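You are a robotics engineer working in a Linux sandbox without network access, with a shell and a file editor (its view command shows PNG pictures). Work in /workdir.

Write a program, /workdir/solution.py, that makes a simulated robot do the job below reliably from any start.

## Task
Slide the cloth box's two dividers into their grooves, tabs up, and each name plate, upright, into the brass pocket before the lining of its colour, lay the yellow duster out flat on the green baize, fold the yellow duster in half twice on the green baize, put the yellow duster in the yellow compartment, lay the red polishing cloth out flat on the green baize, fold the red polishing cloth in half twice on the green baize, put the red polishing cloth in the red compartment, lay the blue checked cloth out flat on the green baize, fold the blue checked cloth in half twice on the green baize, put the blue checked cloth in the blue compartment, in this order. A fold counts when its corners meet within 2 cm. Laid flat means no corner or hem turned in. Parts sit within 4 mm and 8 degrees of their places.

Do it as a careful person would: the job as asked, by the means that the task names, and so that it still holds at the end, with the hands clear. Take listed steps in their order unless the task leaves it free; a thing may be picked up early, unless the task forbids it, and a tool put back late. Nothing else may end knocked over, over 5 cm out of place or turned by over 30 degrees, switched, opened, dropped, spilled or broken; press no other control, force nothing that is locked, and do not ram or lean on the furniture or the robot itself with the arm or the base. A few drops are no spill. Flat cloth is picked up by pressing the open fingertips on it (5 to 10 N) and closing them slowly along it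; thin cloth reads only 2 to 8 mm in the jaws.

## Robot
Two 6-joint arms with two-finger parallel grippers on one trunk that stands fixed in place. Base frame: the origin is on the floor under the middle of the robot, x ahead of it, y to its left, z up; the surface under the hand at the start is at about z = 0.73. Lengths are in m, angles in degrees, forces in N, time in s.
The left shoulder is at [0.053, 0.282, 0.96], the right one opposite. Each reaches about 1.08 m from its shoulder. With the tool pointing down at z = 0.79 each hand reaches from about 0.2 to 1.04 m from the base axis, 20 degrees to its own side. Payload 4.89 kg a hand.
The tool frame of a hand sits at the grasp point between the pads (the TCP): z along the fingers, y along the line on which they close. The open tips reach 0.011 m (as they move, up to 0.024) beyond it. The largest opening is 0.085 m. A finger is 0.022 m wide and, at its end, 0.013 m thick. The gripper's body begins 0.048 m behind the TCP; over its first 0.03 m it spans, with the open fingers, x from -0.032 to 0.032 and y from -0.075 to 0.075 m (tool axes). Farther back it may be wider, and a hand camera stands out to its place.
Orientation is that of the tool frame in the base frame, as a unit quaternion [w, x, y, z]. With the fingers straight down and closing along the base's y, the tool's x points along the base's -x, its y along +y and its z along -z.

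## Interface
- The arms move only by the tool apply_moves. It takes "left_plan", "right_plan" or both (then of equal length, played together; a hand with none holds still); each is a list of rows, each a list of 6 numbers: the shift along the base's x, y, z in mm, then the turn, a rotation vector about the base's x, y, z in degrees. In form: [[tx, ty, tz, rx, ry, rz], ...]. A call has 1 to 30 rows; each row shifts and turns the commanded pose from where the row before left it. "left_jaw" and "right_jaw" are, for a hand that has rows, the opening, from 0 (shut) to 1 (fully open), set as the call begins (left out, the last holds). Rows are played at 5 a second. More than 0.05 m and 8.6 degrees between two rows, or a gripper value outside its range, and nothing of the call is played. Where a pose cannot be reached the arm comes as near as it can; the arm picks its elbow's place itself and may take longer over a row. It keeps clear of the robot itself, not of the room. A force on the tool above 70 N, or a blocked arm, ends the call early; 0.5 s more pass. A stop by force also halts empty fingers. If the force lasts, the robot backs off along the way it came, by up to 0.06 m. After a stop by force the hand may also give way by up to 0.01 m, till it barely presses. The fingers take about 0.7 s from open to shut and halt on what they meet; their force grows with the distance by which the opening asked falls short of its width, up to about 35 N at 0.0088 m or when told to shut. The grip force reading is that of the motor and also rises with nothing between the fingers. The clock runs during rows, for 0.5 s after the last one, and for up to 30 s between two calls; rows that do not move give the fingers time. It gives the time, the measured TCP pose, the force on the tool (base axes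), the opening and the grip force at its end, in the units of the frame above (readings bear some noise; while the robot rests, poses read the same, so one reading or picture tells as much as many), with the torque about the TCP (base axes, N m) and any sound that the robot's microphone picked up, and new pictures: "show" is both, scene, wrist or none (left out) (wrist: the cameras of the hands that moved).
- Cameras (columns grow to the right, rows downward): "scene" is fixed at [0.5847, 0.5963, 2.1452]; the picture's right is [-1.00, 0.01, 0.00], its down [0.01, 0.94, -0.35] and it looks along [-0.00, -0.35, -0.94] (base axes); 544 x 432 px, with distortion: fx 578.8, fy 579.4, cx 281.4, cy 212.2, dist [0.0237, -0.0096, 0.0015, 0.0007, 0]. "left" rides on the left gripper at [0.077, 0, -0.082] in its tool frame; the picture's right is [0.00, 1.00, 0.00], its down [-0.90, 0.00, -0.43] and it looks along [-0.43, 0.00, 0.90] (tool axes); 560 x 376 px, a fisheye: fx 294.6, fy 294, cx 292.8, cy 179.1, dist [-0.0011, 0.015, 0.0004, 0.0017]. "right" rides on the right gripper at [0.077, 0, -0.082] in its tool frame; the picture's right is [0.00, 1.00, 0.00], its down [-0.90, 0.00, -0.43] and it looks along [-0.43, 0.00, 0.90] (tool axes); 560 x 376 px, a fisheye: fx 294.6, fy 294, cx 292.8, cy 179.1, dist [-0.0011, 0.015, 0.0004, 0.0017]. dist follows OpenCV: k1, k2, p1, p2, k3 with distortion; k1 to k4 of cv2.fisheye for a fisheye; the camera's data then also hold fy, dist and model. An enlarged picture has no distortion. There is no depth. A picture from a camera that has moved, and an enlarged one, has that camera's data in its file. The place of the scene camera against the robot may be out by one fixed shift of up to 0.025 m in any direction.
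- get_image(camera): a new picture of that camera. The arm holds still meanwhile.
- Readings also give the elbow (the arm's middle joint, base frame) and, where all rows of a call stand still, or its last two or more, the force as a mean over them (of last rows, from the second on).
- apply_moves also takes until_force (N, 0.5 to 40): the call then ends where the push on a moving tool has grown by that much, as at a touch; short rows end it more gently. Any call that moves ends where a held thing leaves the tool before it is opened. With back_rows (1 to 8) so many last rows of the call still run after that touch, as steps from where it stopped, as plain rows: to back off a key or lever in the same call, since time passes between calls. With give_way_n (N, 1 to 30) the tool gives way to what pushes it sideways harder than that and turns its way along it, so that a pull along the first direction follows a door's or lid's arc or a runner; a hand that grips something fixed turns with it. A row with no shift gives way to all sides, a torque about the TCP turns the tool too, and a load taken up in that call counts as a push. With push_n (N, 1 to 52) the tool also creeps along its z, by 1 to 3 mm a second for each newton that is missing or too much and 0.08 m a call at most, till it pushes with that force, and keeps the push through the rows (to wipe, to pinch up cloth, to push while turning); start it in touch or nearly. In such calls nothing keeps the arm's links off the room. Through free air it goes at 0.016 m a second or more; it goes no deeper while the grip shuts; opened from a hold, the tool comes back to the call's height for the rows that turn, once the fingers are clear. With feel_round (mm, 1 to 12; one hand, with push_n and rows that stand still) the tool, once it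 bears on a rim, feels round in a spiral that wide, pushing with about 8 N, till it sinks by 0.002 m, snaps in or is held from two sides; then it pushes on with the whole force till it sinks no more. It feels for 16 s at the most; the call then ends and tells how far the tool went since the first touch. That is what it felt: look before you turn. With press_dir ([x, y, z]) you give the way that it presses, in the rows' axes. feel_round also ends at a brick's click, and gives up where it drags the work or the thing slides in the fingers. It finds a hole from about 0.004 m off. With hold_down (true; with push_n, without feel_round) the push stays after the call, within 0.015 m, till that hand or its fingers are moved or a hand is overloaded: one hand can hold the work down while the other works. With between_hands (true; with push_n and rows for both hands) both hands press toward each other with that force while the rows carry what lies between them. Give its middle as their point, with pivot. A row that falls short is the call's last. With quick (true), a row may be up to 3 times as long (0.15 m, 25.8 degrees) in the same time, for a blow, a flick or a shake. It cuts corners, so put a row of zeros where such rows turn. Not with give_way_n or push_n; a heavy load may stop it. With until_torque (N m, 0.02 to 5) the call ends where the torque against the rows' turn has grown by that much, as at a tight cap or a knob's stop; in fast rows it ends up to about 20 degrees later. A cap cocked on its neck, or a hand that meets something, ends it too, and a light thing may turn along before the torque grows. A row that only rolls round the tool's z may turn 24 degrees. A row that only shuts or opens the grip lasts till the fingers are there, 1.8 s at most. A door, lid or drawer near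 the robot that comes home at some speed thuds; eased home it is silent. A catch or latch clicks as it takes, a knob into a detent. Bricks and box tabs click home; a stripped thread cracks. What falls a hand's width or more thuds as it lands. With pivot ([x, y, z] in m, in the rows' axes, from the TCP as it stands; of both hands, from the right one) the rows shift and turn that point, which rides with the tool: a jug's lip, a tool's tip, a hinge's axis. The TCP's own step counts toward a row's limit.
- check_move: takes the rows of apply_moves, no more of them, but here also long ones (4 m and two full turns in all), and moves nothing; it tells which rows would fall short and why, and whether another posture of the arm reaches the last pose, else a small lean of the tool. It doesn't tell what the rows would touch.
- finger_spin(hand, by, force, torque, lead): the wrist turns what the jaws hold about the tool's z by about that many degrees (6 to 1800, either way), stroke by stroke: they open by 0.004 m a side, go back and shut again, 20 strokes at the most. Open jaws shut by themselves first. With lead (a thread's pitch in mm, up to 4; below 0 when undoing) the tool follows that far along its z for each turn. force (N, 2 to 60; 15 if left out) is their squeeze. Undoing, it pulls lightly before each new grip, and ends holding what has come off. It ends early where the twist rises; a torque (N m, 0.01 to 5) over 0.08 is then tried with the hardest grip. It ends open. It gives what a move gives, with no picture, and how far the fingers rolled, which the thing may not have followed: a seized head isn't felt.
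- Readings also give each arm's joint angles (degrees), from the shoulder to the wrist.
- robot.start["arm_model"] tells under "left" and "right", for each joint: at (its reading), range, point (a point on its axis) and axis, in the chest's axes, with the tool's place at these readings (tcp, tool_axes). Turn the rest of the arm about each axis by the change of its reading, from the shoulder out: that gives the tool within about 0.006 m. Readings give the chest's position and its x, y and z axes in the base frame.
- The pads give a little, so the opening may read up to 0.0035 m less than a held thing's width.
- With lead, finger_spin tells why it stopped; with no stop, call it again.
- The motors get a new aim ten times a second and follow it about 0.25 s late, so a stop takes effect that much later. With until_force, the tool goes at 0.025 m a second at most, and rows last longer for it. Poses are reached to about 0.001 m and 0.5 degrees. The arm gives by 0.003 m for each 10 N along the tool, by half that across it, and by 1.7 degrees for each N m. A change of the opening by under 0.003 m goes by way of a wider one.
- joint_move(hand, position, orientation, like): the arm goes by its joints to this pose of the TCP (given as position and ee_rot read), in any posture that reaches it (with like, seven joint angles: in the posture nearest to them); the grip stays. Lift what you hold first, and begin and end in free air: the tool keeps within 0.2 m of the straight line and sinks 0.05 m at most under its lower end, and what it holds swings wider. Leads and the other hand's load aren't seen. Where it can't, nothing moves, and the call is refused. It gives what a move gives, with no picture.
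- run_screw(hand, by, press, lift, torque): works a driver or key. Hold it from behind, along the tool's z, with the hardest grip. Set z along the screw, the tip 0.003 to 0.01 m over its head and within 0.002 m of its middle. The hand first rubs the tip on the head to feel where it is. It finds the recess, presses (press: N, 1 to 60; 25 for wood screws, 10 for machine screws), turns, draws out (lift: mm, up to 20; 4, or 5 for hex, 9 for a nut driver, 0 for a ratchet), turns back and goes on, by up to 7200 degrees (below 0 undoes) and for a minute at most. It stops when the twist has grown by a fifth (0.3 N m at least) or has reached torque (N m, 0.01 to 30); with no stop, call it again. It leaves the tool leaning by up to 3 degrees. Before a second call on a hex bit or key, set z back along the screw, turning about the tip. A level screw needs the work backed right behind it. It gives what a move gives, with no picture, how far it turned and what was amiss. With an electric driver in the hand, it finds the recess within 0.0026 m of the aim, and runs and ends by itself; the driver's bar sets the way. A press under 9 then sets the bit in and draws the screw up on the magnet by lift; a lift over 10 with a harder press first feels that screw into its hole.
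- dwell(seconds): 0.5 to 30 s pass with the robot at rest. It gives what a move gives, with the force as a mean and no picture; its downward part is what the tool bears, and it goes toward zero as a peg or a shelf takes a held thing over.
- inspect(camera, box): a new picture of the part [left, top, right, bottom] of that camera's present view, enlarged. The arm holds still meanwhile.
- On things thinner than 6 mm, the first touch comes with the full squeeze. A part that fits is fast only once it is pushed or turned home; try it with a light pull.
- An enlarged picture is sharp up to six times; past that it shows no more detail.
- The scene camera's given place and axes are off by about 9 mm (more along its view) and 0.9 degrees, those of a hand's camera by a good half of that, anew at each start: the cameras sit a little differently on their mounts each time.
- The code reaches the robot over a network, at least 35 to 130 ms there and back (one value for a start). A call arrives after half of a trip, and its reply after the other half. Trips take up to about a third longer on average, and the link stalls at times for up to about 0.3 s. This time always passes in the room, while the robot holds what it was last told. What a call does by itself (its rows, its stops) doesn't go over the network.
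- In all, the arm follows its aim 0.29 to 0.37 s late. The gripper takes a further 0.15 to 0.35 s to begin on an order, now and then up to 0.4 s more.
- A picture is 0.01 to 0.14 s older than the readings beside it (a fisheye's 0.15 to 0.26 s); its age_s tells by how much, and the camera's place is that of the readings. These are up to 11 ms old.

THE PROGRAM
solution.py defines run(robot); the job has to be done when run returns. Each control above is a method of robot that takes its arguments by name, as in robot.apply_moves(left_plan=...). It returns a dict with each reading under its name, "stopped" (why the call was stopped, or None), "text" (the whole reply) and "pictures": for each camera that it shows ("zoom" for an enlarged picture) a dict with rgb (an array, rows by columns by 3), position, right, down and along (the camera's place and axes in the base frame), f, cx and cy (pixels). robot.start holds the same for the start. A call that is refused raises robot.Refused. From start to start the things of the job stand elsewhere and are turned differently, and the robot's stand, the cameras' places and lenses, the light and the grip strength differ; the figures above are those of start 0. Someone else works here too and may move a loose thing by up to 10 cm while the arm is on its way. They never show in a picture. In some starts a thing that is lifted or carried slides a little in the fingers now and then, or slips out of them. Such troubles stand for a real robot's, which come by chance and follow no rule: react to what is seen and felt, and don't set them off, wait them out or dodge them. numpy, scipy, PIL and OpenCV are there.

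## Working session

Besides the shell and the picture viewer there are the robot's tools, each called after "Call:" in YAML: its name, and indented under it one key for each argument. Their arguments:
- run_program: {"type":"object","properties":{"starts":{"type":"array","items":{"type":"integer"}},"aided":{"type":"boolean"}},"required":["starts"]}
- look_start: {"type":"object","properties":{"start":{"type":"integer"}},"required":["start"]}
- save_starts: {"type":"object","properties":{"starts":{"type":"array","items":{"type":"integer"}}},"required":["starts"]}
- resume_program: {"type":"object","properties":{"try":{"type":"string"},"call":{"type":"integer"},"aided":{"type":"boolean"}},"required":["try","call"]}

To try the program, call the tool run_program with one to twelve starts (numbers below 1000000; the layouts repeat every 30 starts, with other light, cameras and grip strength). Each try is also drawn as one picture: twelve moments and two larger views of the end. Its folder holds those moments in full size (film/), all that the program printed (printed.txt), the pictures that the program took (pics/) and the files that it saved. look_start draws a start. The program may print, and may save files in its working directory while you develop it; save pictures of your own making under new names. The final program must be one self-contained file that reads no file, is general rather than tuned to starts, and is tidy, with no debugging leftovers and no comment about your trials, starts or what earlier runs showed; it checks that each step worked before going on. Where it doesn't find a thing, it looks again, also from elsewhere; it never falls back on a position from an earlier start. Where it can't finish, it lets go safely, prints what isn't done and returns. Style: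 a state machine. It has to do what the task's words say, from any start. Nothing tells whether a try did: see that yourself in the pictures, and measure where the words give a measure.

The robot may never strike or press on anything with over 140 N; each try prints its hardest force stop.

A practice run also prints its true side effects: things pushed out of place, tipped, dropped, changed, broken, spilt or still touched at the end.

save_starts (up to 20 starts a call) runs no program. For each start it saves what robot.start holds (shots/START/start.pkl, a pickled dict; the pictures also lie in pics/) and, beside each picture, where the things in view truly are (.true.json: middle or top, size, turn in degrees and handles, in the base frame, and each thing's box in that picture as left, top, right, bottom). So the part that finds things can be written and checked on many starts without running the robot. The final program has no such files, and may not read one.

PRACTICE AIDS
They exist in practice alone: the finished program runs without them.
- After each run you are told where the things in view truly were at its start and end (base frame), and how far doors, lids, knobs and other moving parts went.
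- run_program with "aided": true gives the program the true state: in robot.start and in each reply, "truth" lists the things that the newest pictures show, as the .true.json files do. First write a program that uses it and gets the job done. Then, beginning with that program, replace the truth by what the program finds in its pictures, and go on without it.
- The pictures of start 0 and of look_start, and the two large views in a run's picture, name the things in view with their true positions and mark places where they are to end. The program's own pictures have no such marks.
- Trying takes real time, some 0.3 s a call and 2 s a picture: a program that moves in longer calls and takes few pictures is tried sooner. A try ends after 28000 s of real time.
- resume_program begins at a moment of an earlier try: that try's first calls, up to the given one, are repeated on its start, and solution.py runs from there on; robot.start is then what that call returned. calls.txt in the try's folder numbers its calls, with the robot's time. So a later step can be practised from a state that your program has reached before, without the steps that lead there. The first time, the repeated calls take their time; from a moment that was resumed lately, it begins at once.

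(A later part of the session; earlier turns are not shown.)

```bash
cd /workdir && cat exp/common.py exp/e16.py build.py; cat dev/m3.py dev/ms.py dev/fl.py
```

```text
import pickle, os
def setup(robot):
    if 'arm_model' not in robot.start or 'left_position' not in robot.start:
        st=pickle.load(open(f'/workdir/shots/{start_number()}/start.pkl','rb'))
        r=robot.apply_moves(left_plan=[[0]*6])
        r['arm_model']=st['arm_model']; r['chest position']=st['chest position']; robot.start=r
    body=Body(robot); table=Table(body)
    f=f'/workdir/dev/cal/{start_number()}.pkl'
    if os.path.exists(f):
        m,table.middle,table.level,table.near=pickle.load(open(f,'rb')); body.mounts.update(m)
    else:
        table.survey(); dbg_save(f,(body.mounts,table.middle,table.level,table.near))
    return body,table
def scene(body,table,half=0.3):
    v=View('scene',pickle.load(open(f'/workdir/shots/{start_number()}/start.pkl','rb'))['pictures']['scene'])
    c=v.project(table.at(0,0,0.03)); r=half*v.focal[0]/np.linalg.norm(v.pose.p-table.at(0,0))
    return body.look('scene',[max(c[0]-r*1.25,0),max(c[1]-r,0),min(c[0]+r*1.25,543),min(c[1]+r,431)])
def plan_image(view,table,name,marks=(),half=(0.2,0.26),centre=None):
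    c=table.middle if centre is None else centre[:2]
    plan=Plan(c-half,c+half,table.level+0.002,0.001)
    im=np.ascontiguousarray(view.colours(plan.points))
    for m in marks: cv2.circle(im,tuple(int(x) for x in plan.pixel(m)),5,(255,0,255),1)
    dbg_image(name,im[::-1,::-1])
def outline(view,table,colour,centre=None,half=(0.2,0.26)):
    c=table.middle if centre is None else centre[:2]
    plan=Plan(c-half,c+half,table.level+0.002,0.001)
    m=biggest_patch(morph(morph(coloured(view.colours(plan.points),colour),cv2.MORPH_CLOSE,7),cv2.MORPH_OPEN,3))
    cs,_=cv2.findContours(m.astype(np.uint8),cv2.RETR_EXTERNAL,cv2.CHAIN_APPROX_NONE)
    return plan.place(max(cs,key=len)[:,0]),m.sum()*1e-6
def pinch(body,table,poses,width=0.04,high=0.05):
    hands=list(poses)
    table.send({h:Pose(at(p.p,table.level+0.125),p.r) for h,p in poses.items()},jaws={h:width for h in hands})
    body.travel({h:[Pose(at(p.p,table.level+high),p.r)] for h,p in poses.items()},step=0.03)
    for h in hands:
        body.shift({h:-(high-0.015)*UP},step=0.005,until_force=4)
    body.stay(hands,2,push_n=7)
    body.stay(hands,2,jaw=0,push_n=7)

def tail(o,r=0.03):
    k=np.argmin(o[:,0]); n=len(o)
    def walk(s):
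        j=k
        while np.linalg.norm(o[j%n]-o[k])<r: j+=s
        return unit(o[j%n]-o[k])
    a,b=walk(1),walk(-1)
    dbg('tail',o[k],np.degrees(np.arccos(a@b)))
    return o[k],unit(a+b)
def grip_pose(body,hand,p,d,z):
    best=None
    for off in (90,-90):
        yaw=wrap(heading(d)+off)
        c=abs(wrap(yaw-body.outward(hand,p)))+0.5*abs(wrap(-135*SIDE[hand]+off-body.outward(hand,p)))
        if best is None or c<best[0]: best=(c,yaw,off)
    return body.stance(hand,at(p,z),best[1]),best[2]
def lay_two(body,table,off,name,final=False,start=0.17,inw=135):
    x0=table.near-table.middle[0]-0.06
    def P(h,x,d,z): return Pose(table.at(x,SIDE[h]*d/2,z),pointing(wrap(-inw*SIDE[h]+off[h])))
    up={h:Pose(at(body.pose(h).p,table.level+0.30),body.pose(h).r) for h in HANDS}
    mid=(up['left'].p+up['right'].p)/2
    up={h:Pose(mid+unit(up[h].p-mid)*0.10,up[h].r) for h in HANDS}
    body.travel({h:[up[h],P(h,x0,0.2,0.33)] for h in HANDS},step=0.035)
    body.shift({h:[0,0.075*SIDE[h],0] for h in HANDS},step=0.005,until_force=3)
    body.stay(HANDS,2)
    d=body.pose('left').p[1]-body.pose('right').p[1]; dbg('taut',d,body.force('left'),body.force('right'))
    d-=0.006
    scene(body,table)
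    body.travel({h:[P(h,x0,d,0.11),P(h,x0+0.06,d,0.06)] for h in HANDS},step=0.04)
    body.travel({h:[P(h,0.08,d,0.05),P(h,0.115,d,0.032)] for h in HANDS},step=0.03)
    return d
def top_view(body,table,h,name):
    table.send({h:body.viewpoint(h,table.at(-0.0,0.0),0.39,0,13,10,-90*SIDE[h])},rest=2,jaws={h:WIDEST})
    v=body.look(h); plan_image(v,table,name); return v

def own(body,h):
    return body.look(h,[293-75,179-25,293+75,179+125])
def watch(body,table,h,p,az,dist=0.2,lean=55):
    """hand h looks at p from the side, pointing toward az"""
    pose=body.viewpoint(h,p,dist,az,12,lean,az)
    table.send({h:pose},rest=2,jaws={h:WIDEST})
def zoom_at(body,h,p,half=0.06):
    v=View(h,body.robot.start['pictures'][h]) if False else None
    pose=body.pose(h); R=pose.r
    cam=Pose(pose(CAMERA),R@np.array([[0,1,0],[-0.9,0,-0.43],[-0.43,0,0.9]]).T)
    c=cam.inverse()(p); r=np.hypot(c[0],c[1]); a=np.arctan2(r,c[2]); px=c[:2]/r*a*294+[290,182]
    w=half/np.linalg.norm(c)*294
    return body.look(h,[max(px[0]-w*1.4,0),max(px[1]-w,0),min(px[0]+w*1.4,559),min(px[1]+w,375)])
def take_tail(body,table,h,colour,off,name,w=0.045,inset=0.026):
    for k in range(3):
        v=top_view(body,table,h,name); o,area=outline(v,table,colour)
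        tip,d=tail(o)
        pose,off[h]=grip_pose(body,h,tip+inset*d,d,table.level+0.025)
        pinch(body,table,{h:pose},w)
        body.shift({h:0.06*UP},step=0.02); own(body,h)
        dbg('grip',body.opening(h))
        if body.opening(h)>0.0006: return
def heap(body,table,h,colour,c):
    table.send({OTHER[h]:None,h:body.viewpoint(h,at(c,table.level),0.33,0,14)},rest=2,jaws={h:WIDEST})
    v=body.look(h); o,area=outline(v,table,colour,c,(0.17,0.14)); m=o.mean(0)
    k=np.argmax(np.linalg.norm(o-m,axis=1)); d=unit(m-o[k]); p=o[k]+0.025*d
    yaw=wrap(heading(d)+90,180)
    pinch(body,table,{h:Pose(at(p,0),pointing(yaw))},0.045)
    r=body.pose(h).r; y=0.09*SIDE[h]
    x0=table.near-table.middle[0]-0.06
    body.travel({h:[body.stance(h,at(p,table.level+0.40),yaw),Pose(table.at(x0,y,0.40),pointing(0))]})
    body.travel({h:[Pose(table.at(x0,y,0.12),pointing(0)),Pose(table.at(x0+0.06,y,0.06),pointing(0)),Pose(table.at(0.13,y,0.08),pointing(0)),Pose(table.at(0.15,y+0.03*SIDE[h],0.20),pointing(0))]},step=0.04)
def corner_at(o,k,r=0.03):
    n=len(o); out=[]
    for s in (1,-1):
        j=k
        while np.linalg.norm(o[j%n]-o[k])<r: j+=s
        u=unit(o[j%n]-o[k])
        while abs(j-k)<n//2:
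            j+=s; pts=o[np.arange(k,j,s)%n]-o[k]; w=unit(pts[-1])
            if np.abs(pts@across(w)).max()>0.005: break
            u=w; L=np.linalg.norm(pts[-1])
        out.append((u,np.linalg.norm(o[j%n]-o[k])))
    return out
def heap(body,table,h,colour,c):
    table.send({OTHER[h]:None,h:body.viewpoint(h,at(c,table.level),0.33,0,14)},rest=2,jaws={h:WIDEST})
    v=body.look(h); o,area=outline(v,table,colour,c,(0.17,0.14)); m=o.mean(0)
    k=np.argmax(np.linalg.norm(o-m,axis=1)); d=unit(m-o[k]); p=o[k]+0.018*d
    yaw=wrap(heading(d)+90,180); off=round(wrap(yaw-heading(d)))
    plan_image(v,table,'heap',[p],(0.17,0.14),c)
    pinch(body,table,{h:Pose(at(p,0),pointing(yaw))},0.045)
    s=SIDE[h]; x0=table.near-table.middle[0]-0.05; R=pointing(0)
    body.travel({h:[body.stance(h,at(p,table.level+0.38),yaw),Pose(table.at(x0,-0.08*s,0.38),R)]})
    body.travel({h:[Pose(table.at(x0,-0.1*s,0.12),R),Pose(table.at(x0+0.06,-0.08*s,0.06),R),Pose(table.at(0.11,0.2*s,0.06),R)]},step=0.045)
    return off
def take(body,table,h,colour,off,name,hem=False,w=0.045,inset=0.02):
    for k in range(3):
        v=top_view(body,table,h,name); o,area=outline(v,table,colour)
        k=np.argmax(np.linalg.norm(o-body.pose(OTHER[h]).p[:2],axis=1)) if hem else np.argmin(o[:,0])
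        (u1,l1),(u2,l2)=sorted(corner_at(o,k),key=lambda e:-e[1]); d=unit(u1+u2); p=o[k]+inset*d
        dbg('tail',o[k],np.degrees(np.arccos(u1@u2)),l1,l2,'dist',np.linalg.norm(o[k]-body.pose(OTHER[h]).p[:2]))
        if hem:
            d=unit(u2-u1*(u1@u2)); p=o[k]+u1*min(0.085,l1-0.025)+0.012*d
        plan_image(v,table,name+'m',[p]); 
        pose,off[h]=grip_pose(body,h,p,d,table.level+0.025)
        pinch(body,table,{h:pose},w)
        body.shift({h:0.06*UP},step=0.03); own(body,h)
        dbg('grip',body.opening(h))
        if body.opening(h)>0.0006: return
def lay_two(body,table,off,d0,z_end=0.032,x_end=0.10):
    x0=table.near-table.middle[0]-0.05
    def P(h,x,d,z): return Pose(table.at(x,SIDE[h]*d/2,z),pointing(wrap(-135*SIDE[h]+off[h])))
    mid=(body.pose('left').p+body.pose('right').p)/2
    up={h:Pose(at(mid+unit(at(body.pose(h).p-mid,0))*0.10,table.level+0.27),body.pose(h).r) for h in HANDS}
    body.travel({h:[up[h],P(h,x0,0.2,0.30)] for h in HANDS},step=0.045)
    body.shift({h:[0,0.075*SIDE[h],0] for h in HANDS},step=0.005,until_force=2)
    d=body.pose('left').p[1]-body.pose('right').p[1]; dbg('taut',d,body.force('left'),body.force('right'))
    d-=0.008
    body.travel({h:[P(h,x0,d,0.13),P(h,x0+0.06,d,0.07),P(h,x_end,d,z_end)] for h in HANDS},step=0.04)
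    return d
def top_view(body,table,h,name):
    table.send({h:body.viewpoint(h,table.at(-0.015,0.0),0.39,0,13,8,-90*SIDE[h])},rest=2,jaws={h:WIDEST})
    v=body.look(h); return v
def square(v,table,colour,name):
    o,area=outline(v,table,colour)
    box=cv2.boxPoints(cv2.minAreaRect((o*1000).astype(np.float32)))/1000
    c=box.mean(0); box=np.array(sorted(box,key=lambda p:heading(p-c)))  # near-right, far-right, far-left, near-left
    dbg(name,'area',area,'sides',[round(np.linalg.norm(a-b),4) for a,b in sides(box)],'gaps',[round(np.linalg.norm(o-b,axis=1).min(),4) for b in box],'centre',c-table.middle)
    plan_image(v,table,name,box)
    return box
def lean_to(r,way,deg): return turn(at(-across(way),0)*deg)@r
def shot(cloth,h,name,p=None,half=(0.1,0.1)):
    body,table=cloth.body,cloth.table
    table.send({h:body.viewpoint(h,at(p,table.level),0.22,0,4)},jaws={h:WIDEST},rest=2)
    plan=Plan(p-half,p+half,table.level+0.004,0.0007); im=np.ascontiguousarray(body.look(h).colours(plan.points))
    cv2.drawMarker(im,tuple(int(x) for x in plan.pixel(p)),(255,0,255),0,9,1); dbg_image(name,im[::-1,::-1])
def strip(cloth,h):
    body,table=cloth.body,cloth.table
    table.send({h:body.viewpoint(h,table.at(0,0),0.3,0,4)},jaws={h:WIDEST},rest=2)
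    o=cloth.outline([body.look(h)],table.middle-(0.2,0.25),table.middle+(0.2,0.25),0.004); q=o.frame()
    return o,unit(q[[2,3]].mean(0)-q[[0,1]].mean(0))
def xgrip(cloth,h,edge,inward,bite):
    body,table=cloth.body,cloth.table; w=bite+GAP; point=edge+inward*(bite-w/2)
    yaw=min((heading(inward)+90,heading(inward)-90),key=lambda a:abs(wrap(a-body.outward(h,point)))); r=lean_to(pointing(yaw),inward,3)
    table.send({h:tips_at(at(point,table.level+0.1),r,w)},jaws={h:w})
    body.travel({h:[tips_at(at(point,table.level+z),r,w) for z in (0.025,0.001)]},step=0.025); body.press([h]); body.sweep({h:-inward},w,0)
    if not body.holds_cloth(h): body.shift({h:0.05*UP}); raise Trouble('x grip missed')
    return yaw
def tips(cloth,h,yaw,p,z,way=None,lean=0,w=0):
    body=cloth.body; P=at(p,cloth.table.level+z)
    r=body.stance(h,P+0.024*UP,yaw,abs(lean),0 if way is None else heading(way*np.sign(lean or 1))).r
    return tips_at(P,r,w)
def stroke(cloth,h,yaw,p,way):
    body=cloth.body
    body.travel({h:[tips(cloth,h,yaw,p,0.035)]},jaws={h:0},rest=1); body.travel({h:[tips(cloth,h,yaw,p,0.001)]},step=0.015)
    body.press([h]); body.sweep({h:way},0,0.048); body.shift({h:0.04*UP})
def b_trial(cloth,h,s,V,fold=False):
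    body,table=cloth.body,cloth.table; o,u=strip(cloth,h); edge=middle_of(o,u*s)[0]; flip,lean,z=V; m=table.middle
    yaw=xgrip(cloth,h,edge,-u*s,BITE); yaw+=wrap(90-heading(u)); way=np.array([0,s*(-1.0 if flip else 1.0)]); T=lambda a,z,l=0:tips(cloth,h,yaw,m+way*a,z,way,l)
    first=[tips(cloth,h,yaw,edge-u*s*a,z) for a,z in ((0.05,0.06),(0.09,0.17))]
    if not fold: path=first+[T(-0.145,0.27),T(-0.15,0.225),T(0.04,0.06,lean),T(0.103,z,lean)]; end=0.103
    elif flip: path=[tips(cloth,h,yaw,edge+way*a,z) for a,z in ((0.045,0.03),(0.085,0.07))]; far=middle_of(o,u*s)[1]; m=far-way*0.135; path+=[T(0,0.085,lean/2),T(0.06,0.06,lean),T(0.095,0.02,lean),T(0.103,z,lean)]; end=0.103
    else: path=first+[T(0.09,0.27),T(0.08,0.225),T(-0.06,0.11),T(-0.055,0.09),T(0,0.06,lean),T(0.036,z,lean)]; end=0.036
    body.travel({h:path[:-2]},step=0.035); body.travel({h:path[-2:]},step=0.025)
    name=f'{"F" if fold else "B"}{int(flip)}_{lean}_{z*1000:.0f}'
    dbg_image(name+'_0',cv2.resize(body.look(h,[293-120,179-50,293+120,179+150]).rgb,(286,238),interpolation=cv2.INTER_AREA))
    body.stay([h],1,jaw=0.025); body.shift({h:at(way*(0.03 if lean<0 else 0.005),0.025)},step=0.013)
    p=m+way*(end+0.032); shot(cloth,h,name+'_1',p); stroke(cloth,h,yaw,m+way*(end-0.018),way); shot(cloth,h,name+'_2',p)
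    return way
def mid_trial(cloth,h,V):
    body,table=cloth.body,cloth.table; o,u=strip(cloth,h); inward=-across(u)*cloth.sense; edge=middle_of(o,inward)[1]; yaw=heading(inward); ims=[]
    snap=lambda:ims.append(cv2.resize(body.look(h,[293-100,179-40,293+100,179+130]).rgb,(300,255),interpolation=cv2.INTER_AREA))
    if V[0]=='D':
        y=xgrip(cloth,h,edge,inward,BITE); p=edge+inward*BITE
        body.travel({h:[tips(cloth,h,y,p,z) for z in (V[1],0.03)]},step=0.02); body.stay([h],1,jaw=0.03); body.shift({h:at(-inward*0.015,0.07)},step=0.02)
        w,lean,p=0.064,10,edge+inward*0.024
        body.travel({h:[tips(cloth,h,yaw,p,0.09,inward,lean,w)]},jaws={h:w}); body.travel({h:[tips(cloth,h,yaw,p,0.03,inward,lean,w)]},rest=2); snap()
        body.travel({h:[tips(cloth,h,yaw,p,0.001,inward,lean,w)]},step=0.02); body.press([h]); snap()
    else:
        w,lean=0.05,30; p=edge+inward*0.0115
        table.send({h:tips(cloth,h,yaw,p,0.09,inward,lean,w)},jaws={h:w}); body.travel({h:[tips(cloth,h,yaw,p+inward*0.01,0.012,inward,lean,w)]},rest=2); snap()
        body.travel({h:[tips(cloth,h,yaw,p+inward*0.016,0.001,inward,lean,w)]},step=0.02); body.press([h]); body.shift({h:at(inward*V[1],0)},step=0.004,push_n=5)
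        body.shift({h:0.012*UP}); body.travel({h:[tips(cloth,h,yaw,p+inward*0.01,0.012,inward,lean,w)]},rest=2); snap()
        body.travel({h:[tips(cloth,h,yaw,p,z,inward,lean,w) for z in (0.01,0.0005)]},step=0.02)
    body.pinch([h]); body.shift({h:0.04*UP},step=0.02); body.stay([h],1); snap()
    dbg_image(f'M{V[0]}{V[1]*1000:.0f}',np.hstack(ims)); body.shift({h:-0.03*UP}); body.stay([h],1,jaw=0.04); body.shift({h:0.08*UP})
def run(robot):
    body,table=setup(robot); box,T=true_obstacles(body,table); S=start_number(); I=[0,1,2,3,4,5,6,7,8,9,19,26].index(S)
    colour=('red','blue','yellow')[I%3]
    cloth=Cloth(colour,body,table); cloth.rng=np.random.default_rng(S*3+400)
    q=flatten(cloth,12).quadrilateral()
    cloth.sense,_=cloth.fold(q[[0,1]].mean(0),q[[2,3]].mean(0),0.05,0,0.008,lambda n:None); close(cloth,'k1')
    h=min(HANDS,key=lambda g:abs(np.linalg.norm(table.middle-body.arms[g].base[:2])-0.63)); table.send({OTHER[h]:None}); s=1
    Bs=[(False,0,0.004),(False,35,0.004),(False,-35,0.012),(True,-35,0.005),(True,0,0.004),(True,35,0.004)]; Ms=[('D',0.055),('C',0.012),('D',0.075)]
    for k in range(3):
        try: s=-b_trial(cloth,h,s,Bs[(I+2*k+I//6)%6])[1]
        except Trouble as e: dbg('FAILED',e); body.stay([h],1,jaw=0.04); body.shift({h:0.08*UP})
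        if k<2:
            try: mid_trial(cloth,h,Ms[(I//3+k)%3])
            except Trouble as e: dbg('FAILED',e); body.stay([h],1,jaw=0.04); body.shift({h:0.08*UP})
    try: b_trial(cloth,h,s,Bs[I%6],True)
    except Trouble as e: dbg('FAILED',e)
#!/usr/bin/env python3
"""build.py [experiment.py ...] : development build;  build.py final : the clean file"""
import sys,glob,re
args=sys.argv[1:]
parts=[open(f).read().rstrip('\n')+'\n' for f in sorted(glob.glob('/workdir/src/*.py'))]
src='\n\n'.join(parts)
hook="import sys; sys.path.insert(0, '/workdir/dev'); from dbg import *; from dbg import _S\n"
open('/workdir/dev/lib.py','w').write(hook+src)
if args==['final']:
    src=''.join(l for l in src.splitlines(True) if not l.rstrip().endswith('#DBG'))
    assert 'dbg' not in src.lower()
else:
    src=hook+src+''.join('\n\n'+open(a).read() for a in (['/workdir/exp/common.py']+args if args else []))
open('/workdir/solution.py','w').write(src)
compile(src,'solution.py','exec')
"""m3.py cols scale pattern : rows of consecutive dbg images _0,_1,_2"""
import sys,glob,os,cv2,re,numpy as np
sys.path.insert(0,'/workdir'); from mo import montage
fs=sorted(glob.glob(sys.argv[3]),key=lambda f:(os.path.basename(f)[9:],f)); sc=float(sys.argv[2]); ims=[];lab=[]
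for f in fs:
    al=sorted(glob.glob(os.path.dirname(f)+'/*')); k=al.index(f); part=[cv2.resize(cv2.imread(g),(int(286*sc),int(286*sc)),interpolation=cv2.INTER_AREA) for g in al[k:k+3]]
    ims.append(np.hstack(part)); lab.append(re.search(r'start(\d+)',f).group(1)+' '+os.path.basename(f)[:4]+' '+os.path.basename(f)[9:-4])
montage(ims,int(sys.argv[1]),'/workdir/v/a.png',lab)
"""ms.py cols scale pattern : montage of dbg files sorted by their name part, labelled with the start"""
import sys,glob,os,cv2,re
sys.path.insert(0,'/workdir'); from mo import montage
fs=sorted(sum((glob.glob(p) for p in sys.argv[3:]),[]),key=lambda f:(os.path.basename(f)[9:],f)); sc=float(sys.argv[2])
ims=[cv2.resize(cv2.imread(f),None,fx=sc,fy=sc,interpolation=cv2.INTER_AREA) for f in fs]
montage(ims,int(sys.argv[1]),'/workdir/v/a.png',[re.search(r'start(\d+)',f).group(1)+' '+os.path.basename(f)[:4]+' '+os.path.basename(f)[9:-4] for f in fs])
"""fl.py run starts... : flatten sequences, one row per cloth"""
import sys,glob,cv2,re,numpy as np
rows=[]
for s in sys.argv[3:]:
    last=None
    for f in sorted(glob.glob(f'/workdir/runs/{sys.argv[1]}_start{s}/dbg/*.jpg')):
        m=re.search(r'_(yellow|red|blue)\.jpg',f)
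        if not m: continue
        if m.group(1)!=last or len(rows[-1])==9: rows.append([]); last=m.group(1)
        im=cv2.resize(cv2.imread(f),(212,170),interpolation=cv2.INTER_AREA); cv2.putText(im,f"{s} {f.split('/')[-1][:4]}",(2,12),0,0.45,(255,255,255),1); rows[-1].append(im)
rows=[r for r in rows if len(r)>=int(sys.argv[2])]
cv2.imwrite('/workdir/v/a.png',np.vstack([np.hstack(r+[r[0]*0]*(9-len(r))) for r in rows]))
```

```bash
cd /workdir && python3 dev/m3.py 3 0.75 'runs/021*/dbg/*_B1*_0.jpg' && cp v/a.png v/b1.png && python3 dev/m3.py 3 0.75 'runs/021*/dbg/*_F*_0.jpg' && cp v/a.png v/f.png; grep -h -B3 "did not get" runs/021*/log.txt | cut -c1-260 | head -60
```

```text
[c185 t298 r748]   mv  R2 [ 0.6089 -0.2167  0.7555] F[-0.3, -2.9, 7.2] T[0.0, -0.02, -0.04] w2.3 {'push_n': 7} 
[c186 t301 r761]   mv  R13 [ 0.6182 -0.2595  0.9777] F[-0.2, -0.9, -0.2] T[0.01, 0.02, 0.04] w2.3  
[c187 t304 r775]   mv  R15 [ 0.6167 -0.0256  0.7883] F[0.4, 0.5, -0.1] T[0.05, 0.01, 0.01] w2.3  ['right hand out of reach, approached as far as the arm can: row 14 (row 14: the arm would meet the other arm; short by 0.021 m and 0.0 degrees)']
[c187 t304 r775] FAILED the right hand did not get where it was sent
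--
[c68 t100 r262]   mv  L4 [0.6594 0.0574 0.7534] F[0.8, 1.1, 7.8] T[0.06, -0.17, -0.01] w44.5 R4 [ 0.6496 -0.1808  0.7534] F[-0.1, -0.6, 6.4] T[-0.05, -0.15, 0.04] w44.7  
[c69 t101 r269]   mv  L2 [0.6601 0.0566 0.756 ] F[1.57, -1.41, 8.34] T[-0.04, -0.07, -0.02] w2.7 R2 [ 0.65   -0.1807  0.756 ] F[1.41, -0.05, 9.32] T[0.01, -0.14, 0.03] w8.9 {'push_n': 7} 
[c70 t103 r275]   mv  L5 [0.658  0.0511 0.7889] F[-0.8, 0.5, -0.4] T[0.0, -0.03, -0.04] w2.7 R5 [ 0.6491 -0.1733  0.7878] F[0.0, 0.9, 1.0] T[0.01, -0.05, 0.02] w0.0  ['stopped in row 3 (right hand): the held thing left the tool; the commanded pose is now the m
[c70 t103 r275] trouble the left hand did not get where it was sent
--
[c246 t364 r876]   mv  R2 [ 0.6577 -0.1321  0.7555] F[0.1, -3.4, 7.5] T[-0.06, -0.04, -0.02] w3.7 {'push_n': 7} 
[c247 t368 r885]   mv  R13 [ 0.6674 -0.2101  0.9765] F[-0.3, -0.9, 0.0] T[0.02, 0.01, 0.0] w2.3  
[c248 t371 r893]   mv  R15 [0.6672 0.0289 0.7892] F[-0.7, 0.1, -0.4] T[0.01, 0.0, -0.01] w2.3  ['right hand out of reach, approached as far as the arm can: row 14 (row 14: the arm would meet the other arm; short by 0.02 m and 0.0 degrees)']
[c248 t371 r893] FAILED the right hand did not get where it was sent
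--
[c73 t117 r276]   mv  R2 [0.5705 0.049  0.7562] F[-0.2, 3.0, 7.4] T[0.04, -0.02, 0.04] w2.9 {'push_n': 7} 
[c74 t120 r288]   mv  R15 [ 0.5652 -0.2104  0.9757] F[0.0, -0.5, -0.2] T[0.02, -0.02, 0.0] w2.9  
[c75 t124 r306]   mv  R15 [0.569  0.0313 0.7897] F[0.5, -0.8, 0.0] T[0.01, -0.03, -0.02] w2.9  ['right hand out of reach, approached as far as the arm can: row 14 (row 14: the arm would meet the other arm; short by 0.012 m and 0.0 degrees)']
[c75 t124 r306] FAILED the right hand did not get where it was sent
--
[c107 t180 r418]   mv  L2 [0.4687 0.4491 0.7561] F[0.3, 3.2, 5.1] T[0.05, -0.03, 0.01] w4.6 {'push_n': 7} 
[c108 t183 r427]   mv  L12 [0.4652 0.4891 0.9772] F[0.0, 0.2, 0.6] T[-0.04, -0.04, 0.03] w4.6  
[c109 t187 r437]   mv  L15 [0.4672 0.2633 0.7968] F[-1.1, 0.1, -0.3] T[-0.04, 0.05, -0.05] w4.1  ['left hand out of reach, approached as far as the arm can: row 13 (row 13: the arm would meet the other arm; short by 0.01 m and 0.0 degrees)']
[c109 t187 r437] FAILED the left hand did not get where it was sent
--
[c201 t308 r769]   mv  R2 [0.5064 0.0076 0.756 ] F[-2.2, -2.3, 6.3] T[0.01, 0.05, -0.03] w2.0 {'push_n': 7} 
[c202 t312 r779]   mv  R13 [ 0.5177 -0.0602  0.9779] F[-0.2, -0.1, -1.1] T[0.04, -0.01, -0.02] w3.4  
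[c203 t315 r790]   mv  R15 [0.5167 0.1798 0.7853] F[0.8, -0.7, 1.0] T[0.01, -0.02, 0.03] w2.5  ['right hand out of reach, approached as far as the arm can: row 14 (row 14: the arm would meet the other arm; short by 0.014 m and 0.0 degrees)']
[c203 t315 r790] FAILED the right hand did not get where it was sent
--
[c5 t5 r9]   mv  R1 [ 0.4764 -0.4199  0.9801] F[-0.3, -0.1, 0.6] T[0.0, -0.02, -0.01] w85.2 {'quick': True} 
[c6 t7 r10]   mv  L5 [0.8418 0.231  0.854 ] F[0.1, 0.5, 0.3] T[0.02, 0.03, -0.01] w44.1 {'quick': True} 
[c7 t8 r11]   mv  L3 [0.8431 0.2319 0.799 ] F[-2.3, 0.6, 1.8] T[-0.05, -0.18, -0.06] w43.9  ['stopped in row 3 (left hand): the force on the tool passed its limit at 70 N (the readings are from after the stop); the commanded pose is now the measured one']
[c7 t8 r11] trouble the left hand did not get where it was sent
--
[c11 t13 r17]   look left
[c12 t14 r18]   mv  R1 [ 0.4763 -0.4193  0.9807] F[0.6, 0.4, -0.2] T[0.03, 0.02, -0.01] w85.2 {'quick': True} 
[c13 t16 r19]   mv  L5 [0.8407 0.233  0.8533] F[-0.9, -0.4, 1.2] T[-0.01, -0.01, 0.01] w44.0 {'quick': True} ['stopped in row 5 (left hand): the force on the tool passed its limit at 70 N (the readings are from after the stop); the commanded pose is now the me
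[c13 t16 r19] trouble the left hand did not get where it was sent
--
[c24 t31 r47]   mv  L2 [0.8429 0.2323 0.762 ] F[-4.29, 0.04, 8.06] T[-0.29, -0.53, 0.15] w5.8 {'push_n': 7} 
[c25 t33 r52]   mv  L2 [0.8425 0.2329 0.8154] F[-5.5, 0.2, -3.5] T[0.01, -0.48, 0.03] w5.1  
[c26 t35 r62]   mv  L29 [0.8277 0.2316 0.9848] F[-0.2, -0.3, -0.4] T[-0.02, -0.01, 0.03] w5.1  ['the left wrist leant on something, up to 62 N', 'hardest press of base, trunk or arm so far: 39 N', 'stopped in row 6 (left hand): the arm was blocked (hand on som
[c26 t35 r62] trouble the left hand did not get where it was sent
--
[c166 t246 r579]   mv  L2 [ 0.5829 -0.0448  0.7561] F[-0.5, -2.3, 7.1] T[-0.05, 0.0, -0.07] w3.3 {'push_n': 7} 
[c167 t250 r590]   mv  L14 [0.5667 0.1923 0.9768] F[-0.7, -0.5, -0.3] T[0.01, -0.03, 0.02] w2.7  
[c168 t253 r602]   mv  L15 [ 0.5678 -0.0467  0.7923] F[0.3, -0.2, 0.7] T[-0.04, -0.01, 0.0] w2.7  ['left hand out of reach, approached as far as the arm can: row 14 (row 14: the arm would meet the other arm; short by 0.018 m and 0.0 degrees)']
[c168 t253 r602] FAILED the left hand did not get where it was sent
```

View /workdir/v/b1.png

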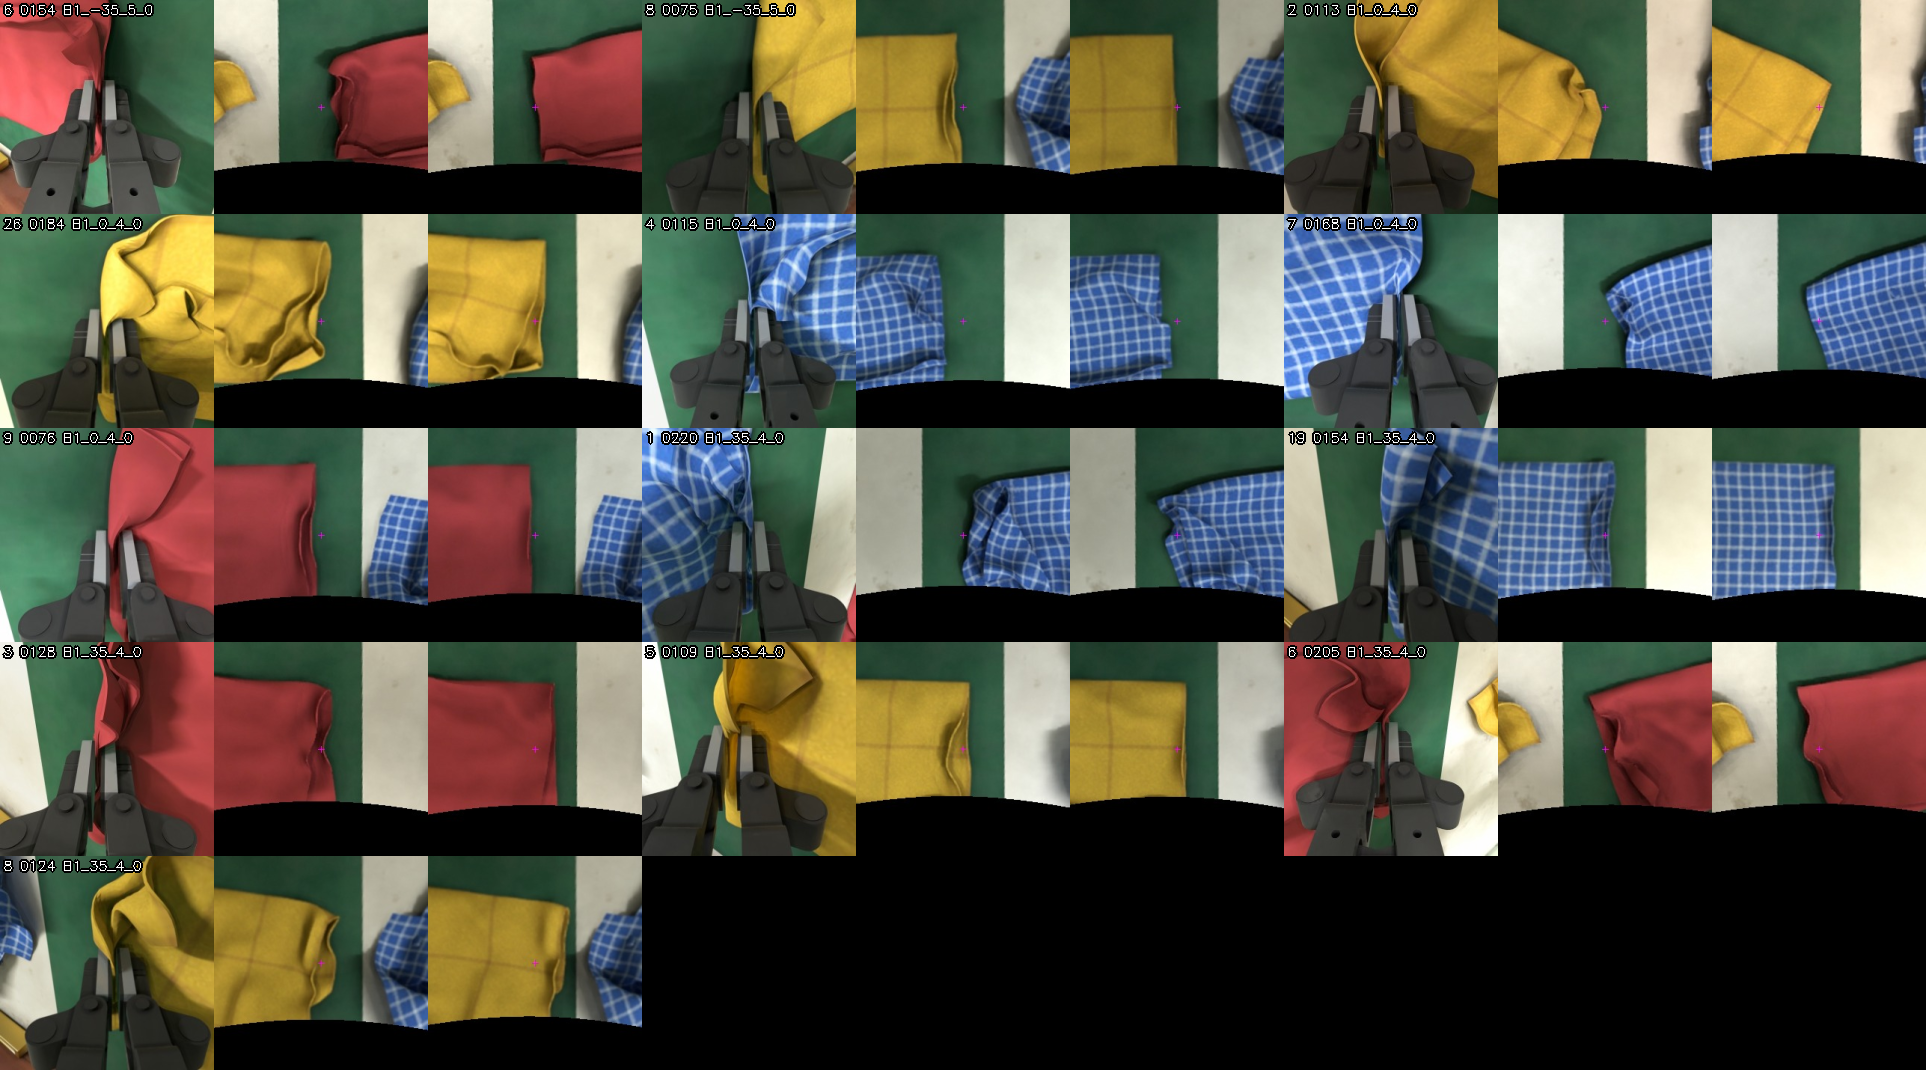

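View /workdir/v/f.png

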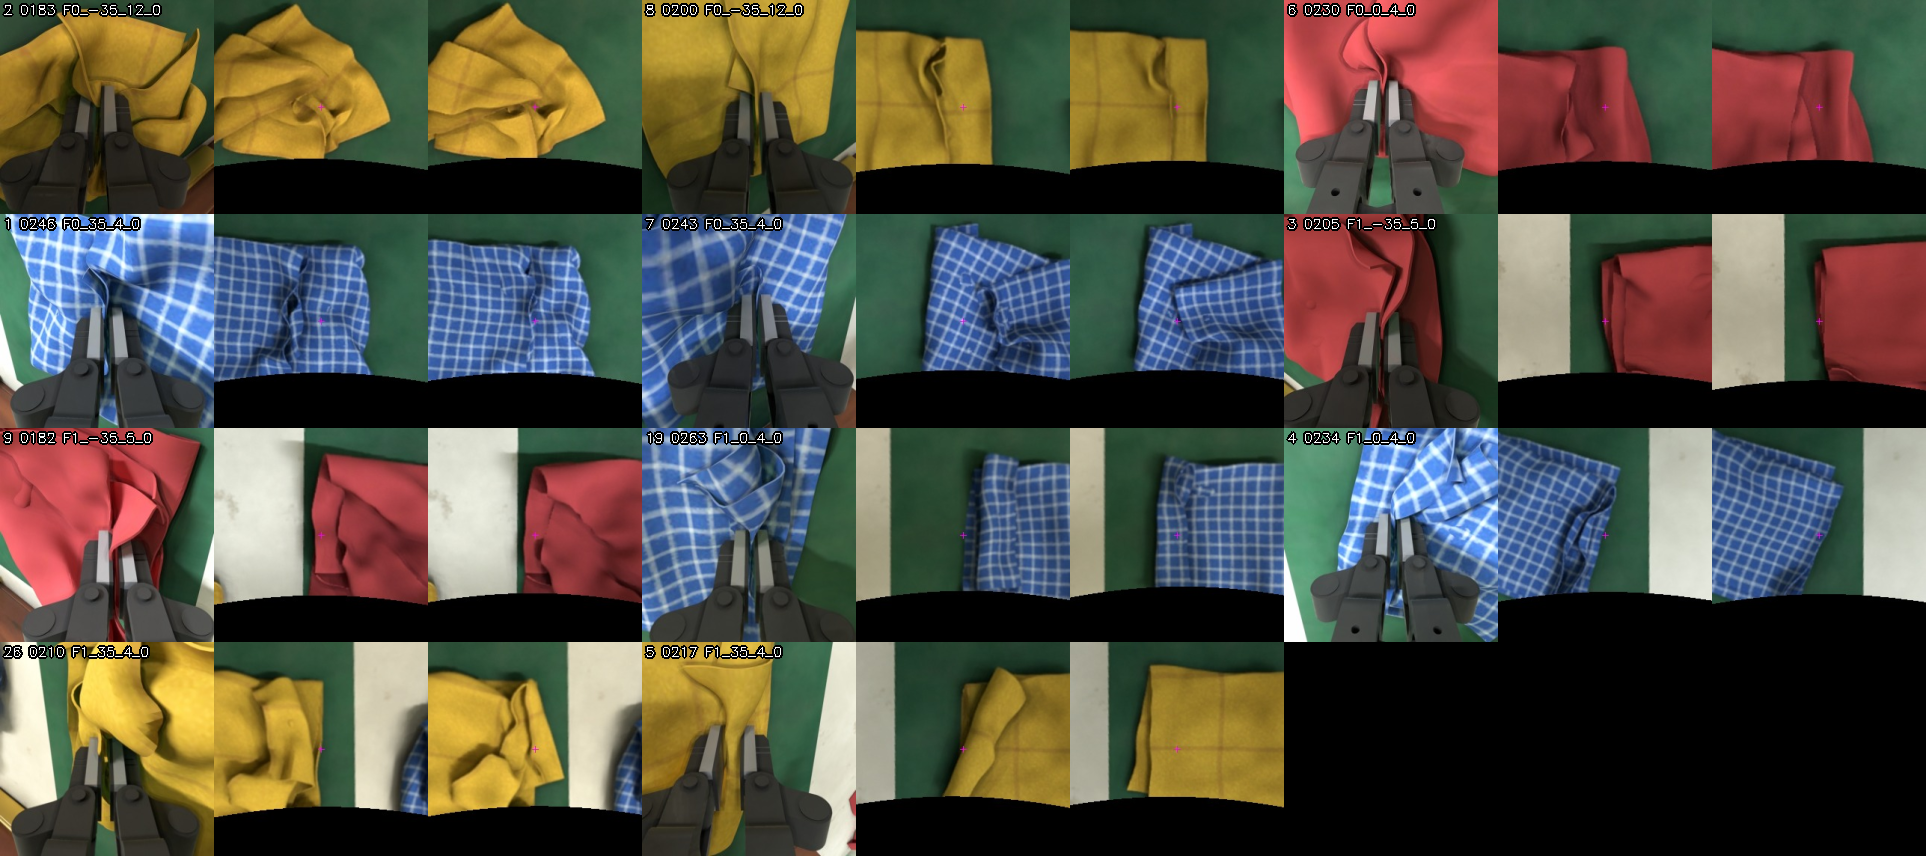

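```bash
cd /workdir && python3 dev/ms.py 3 0.68 'runs/021*/dbg/*_M*' && cp v/a.png v/m.png && python3 dev/ms.py 4 0.8 'runs/021*/dbg/*k1.jpg' && cp v/a.png v/k.png
```

```text
(no output)
```

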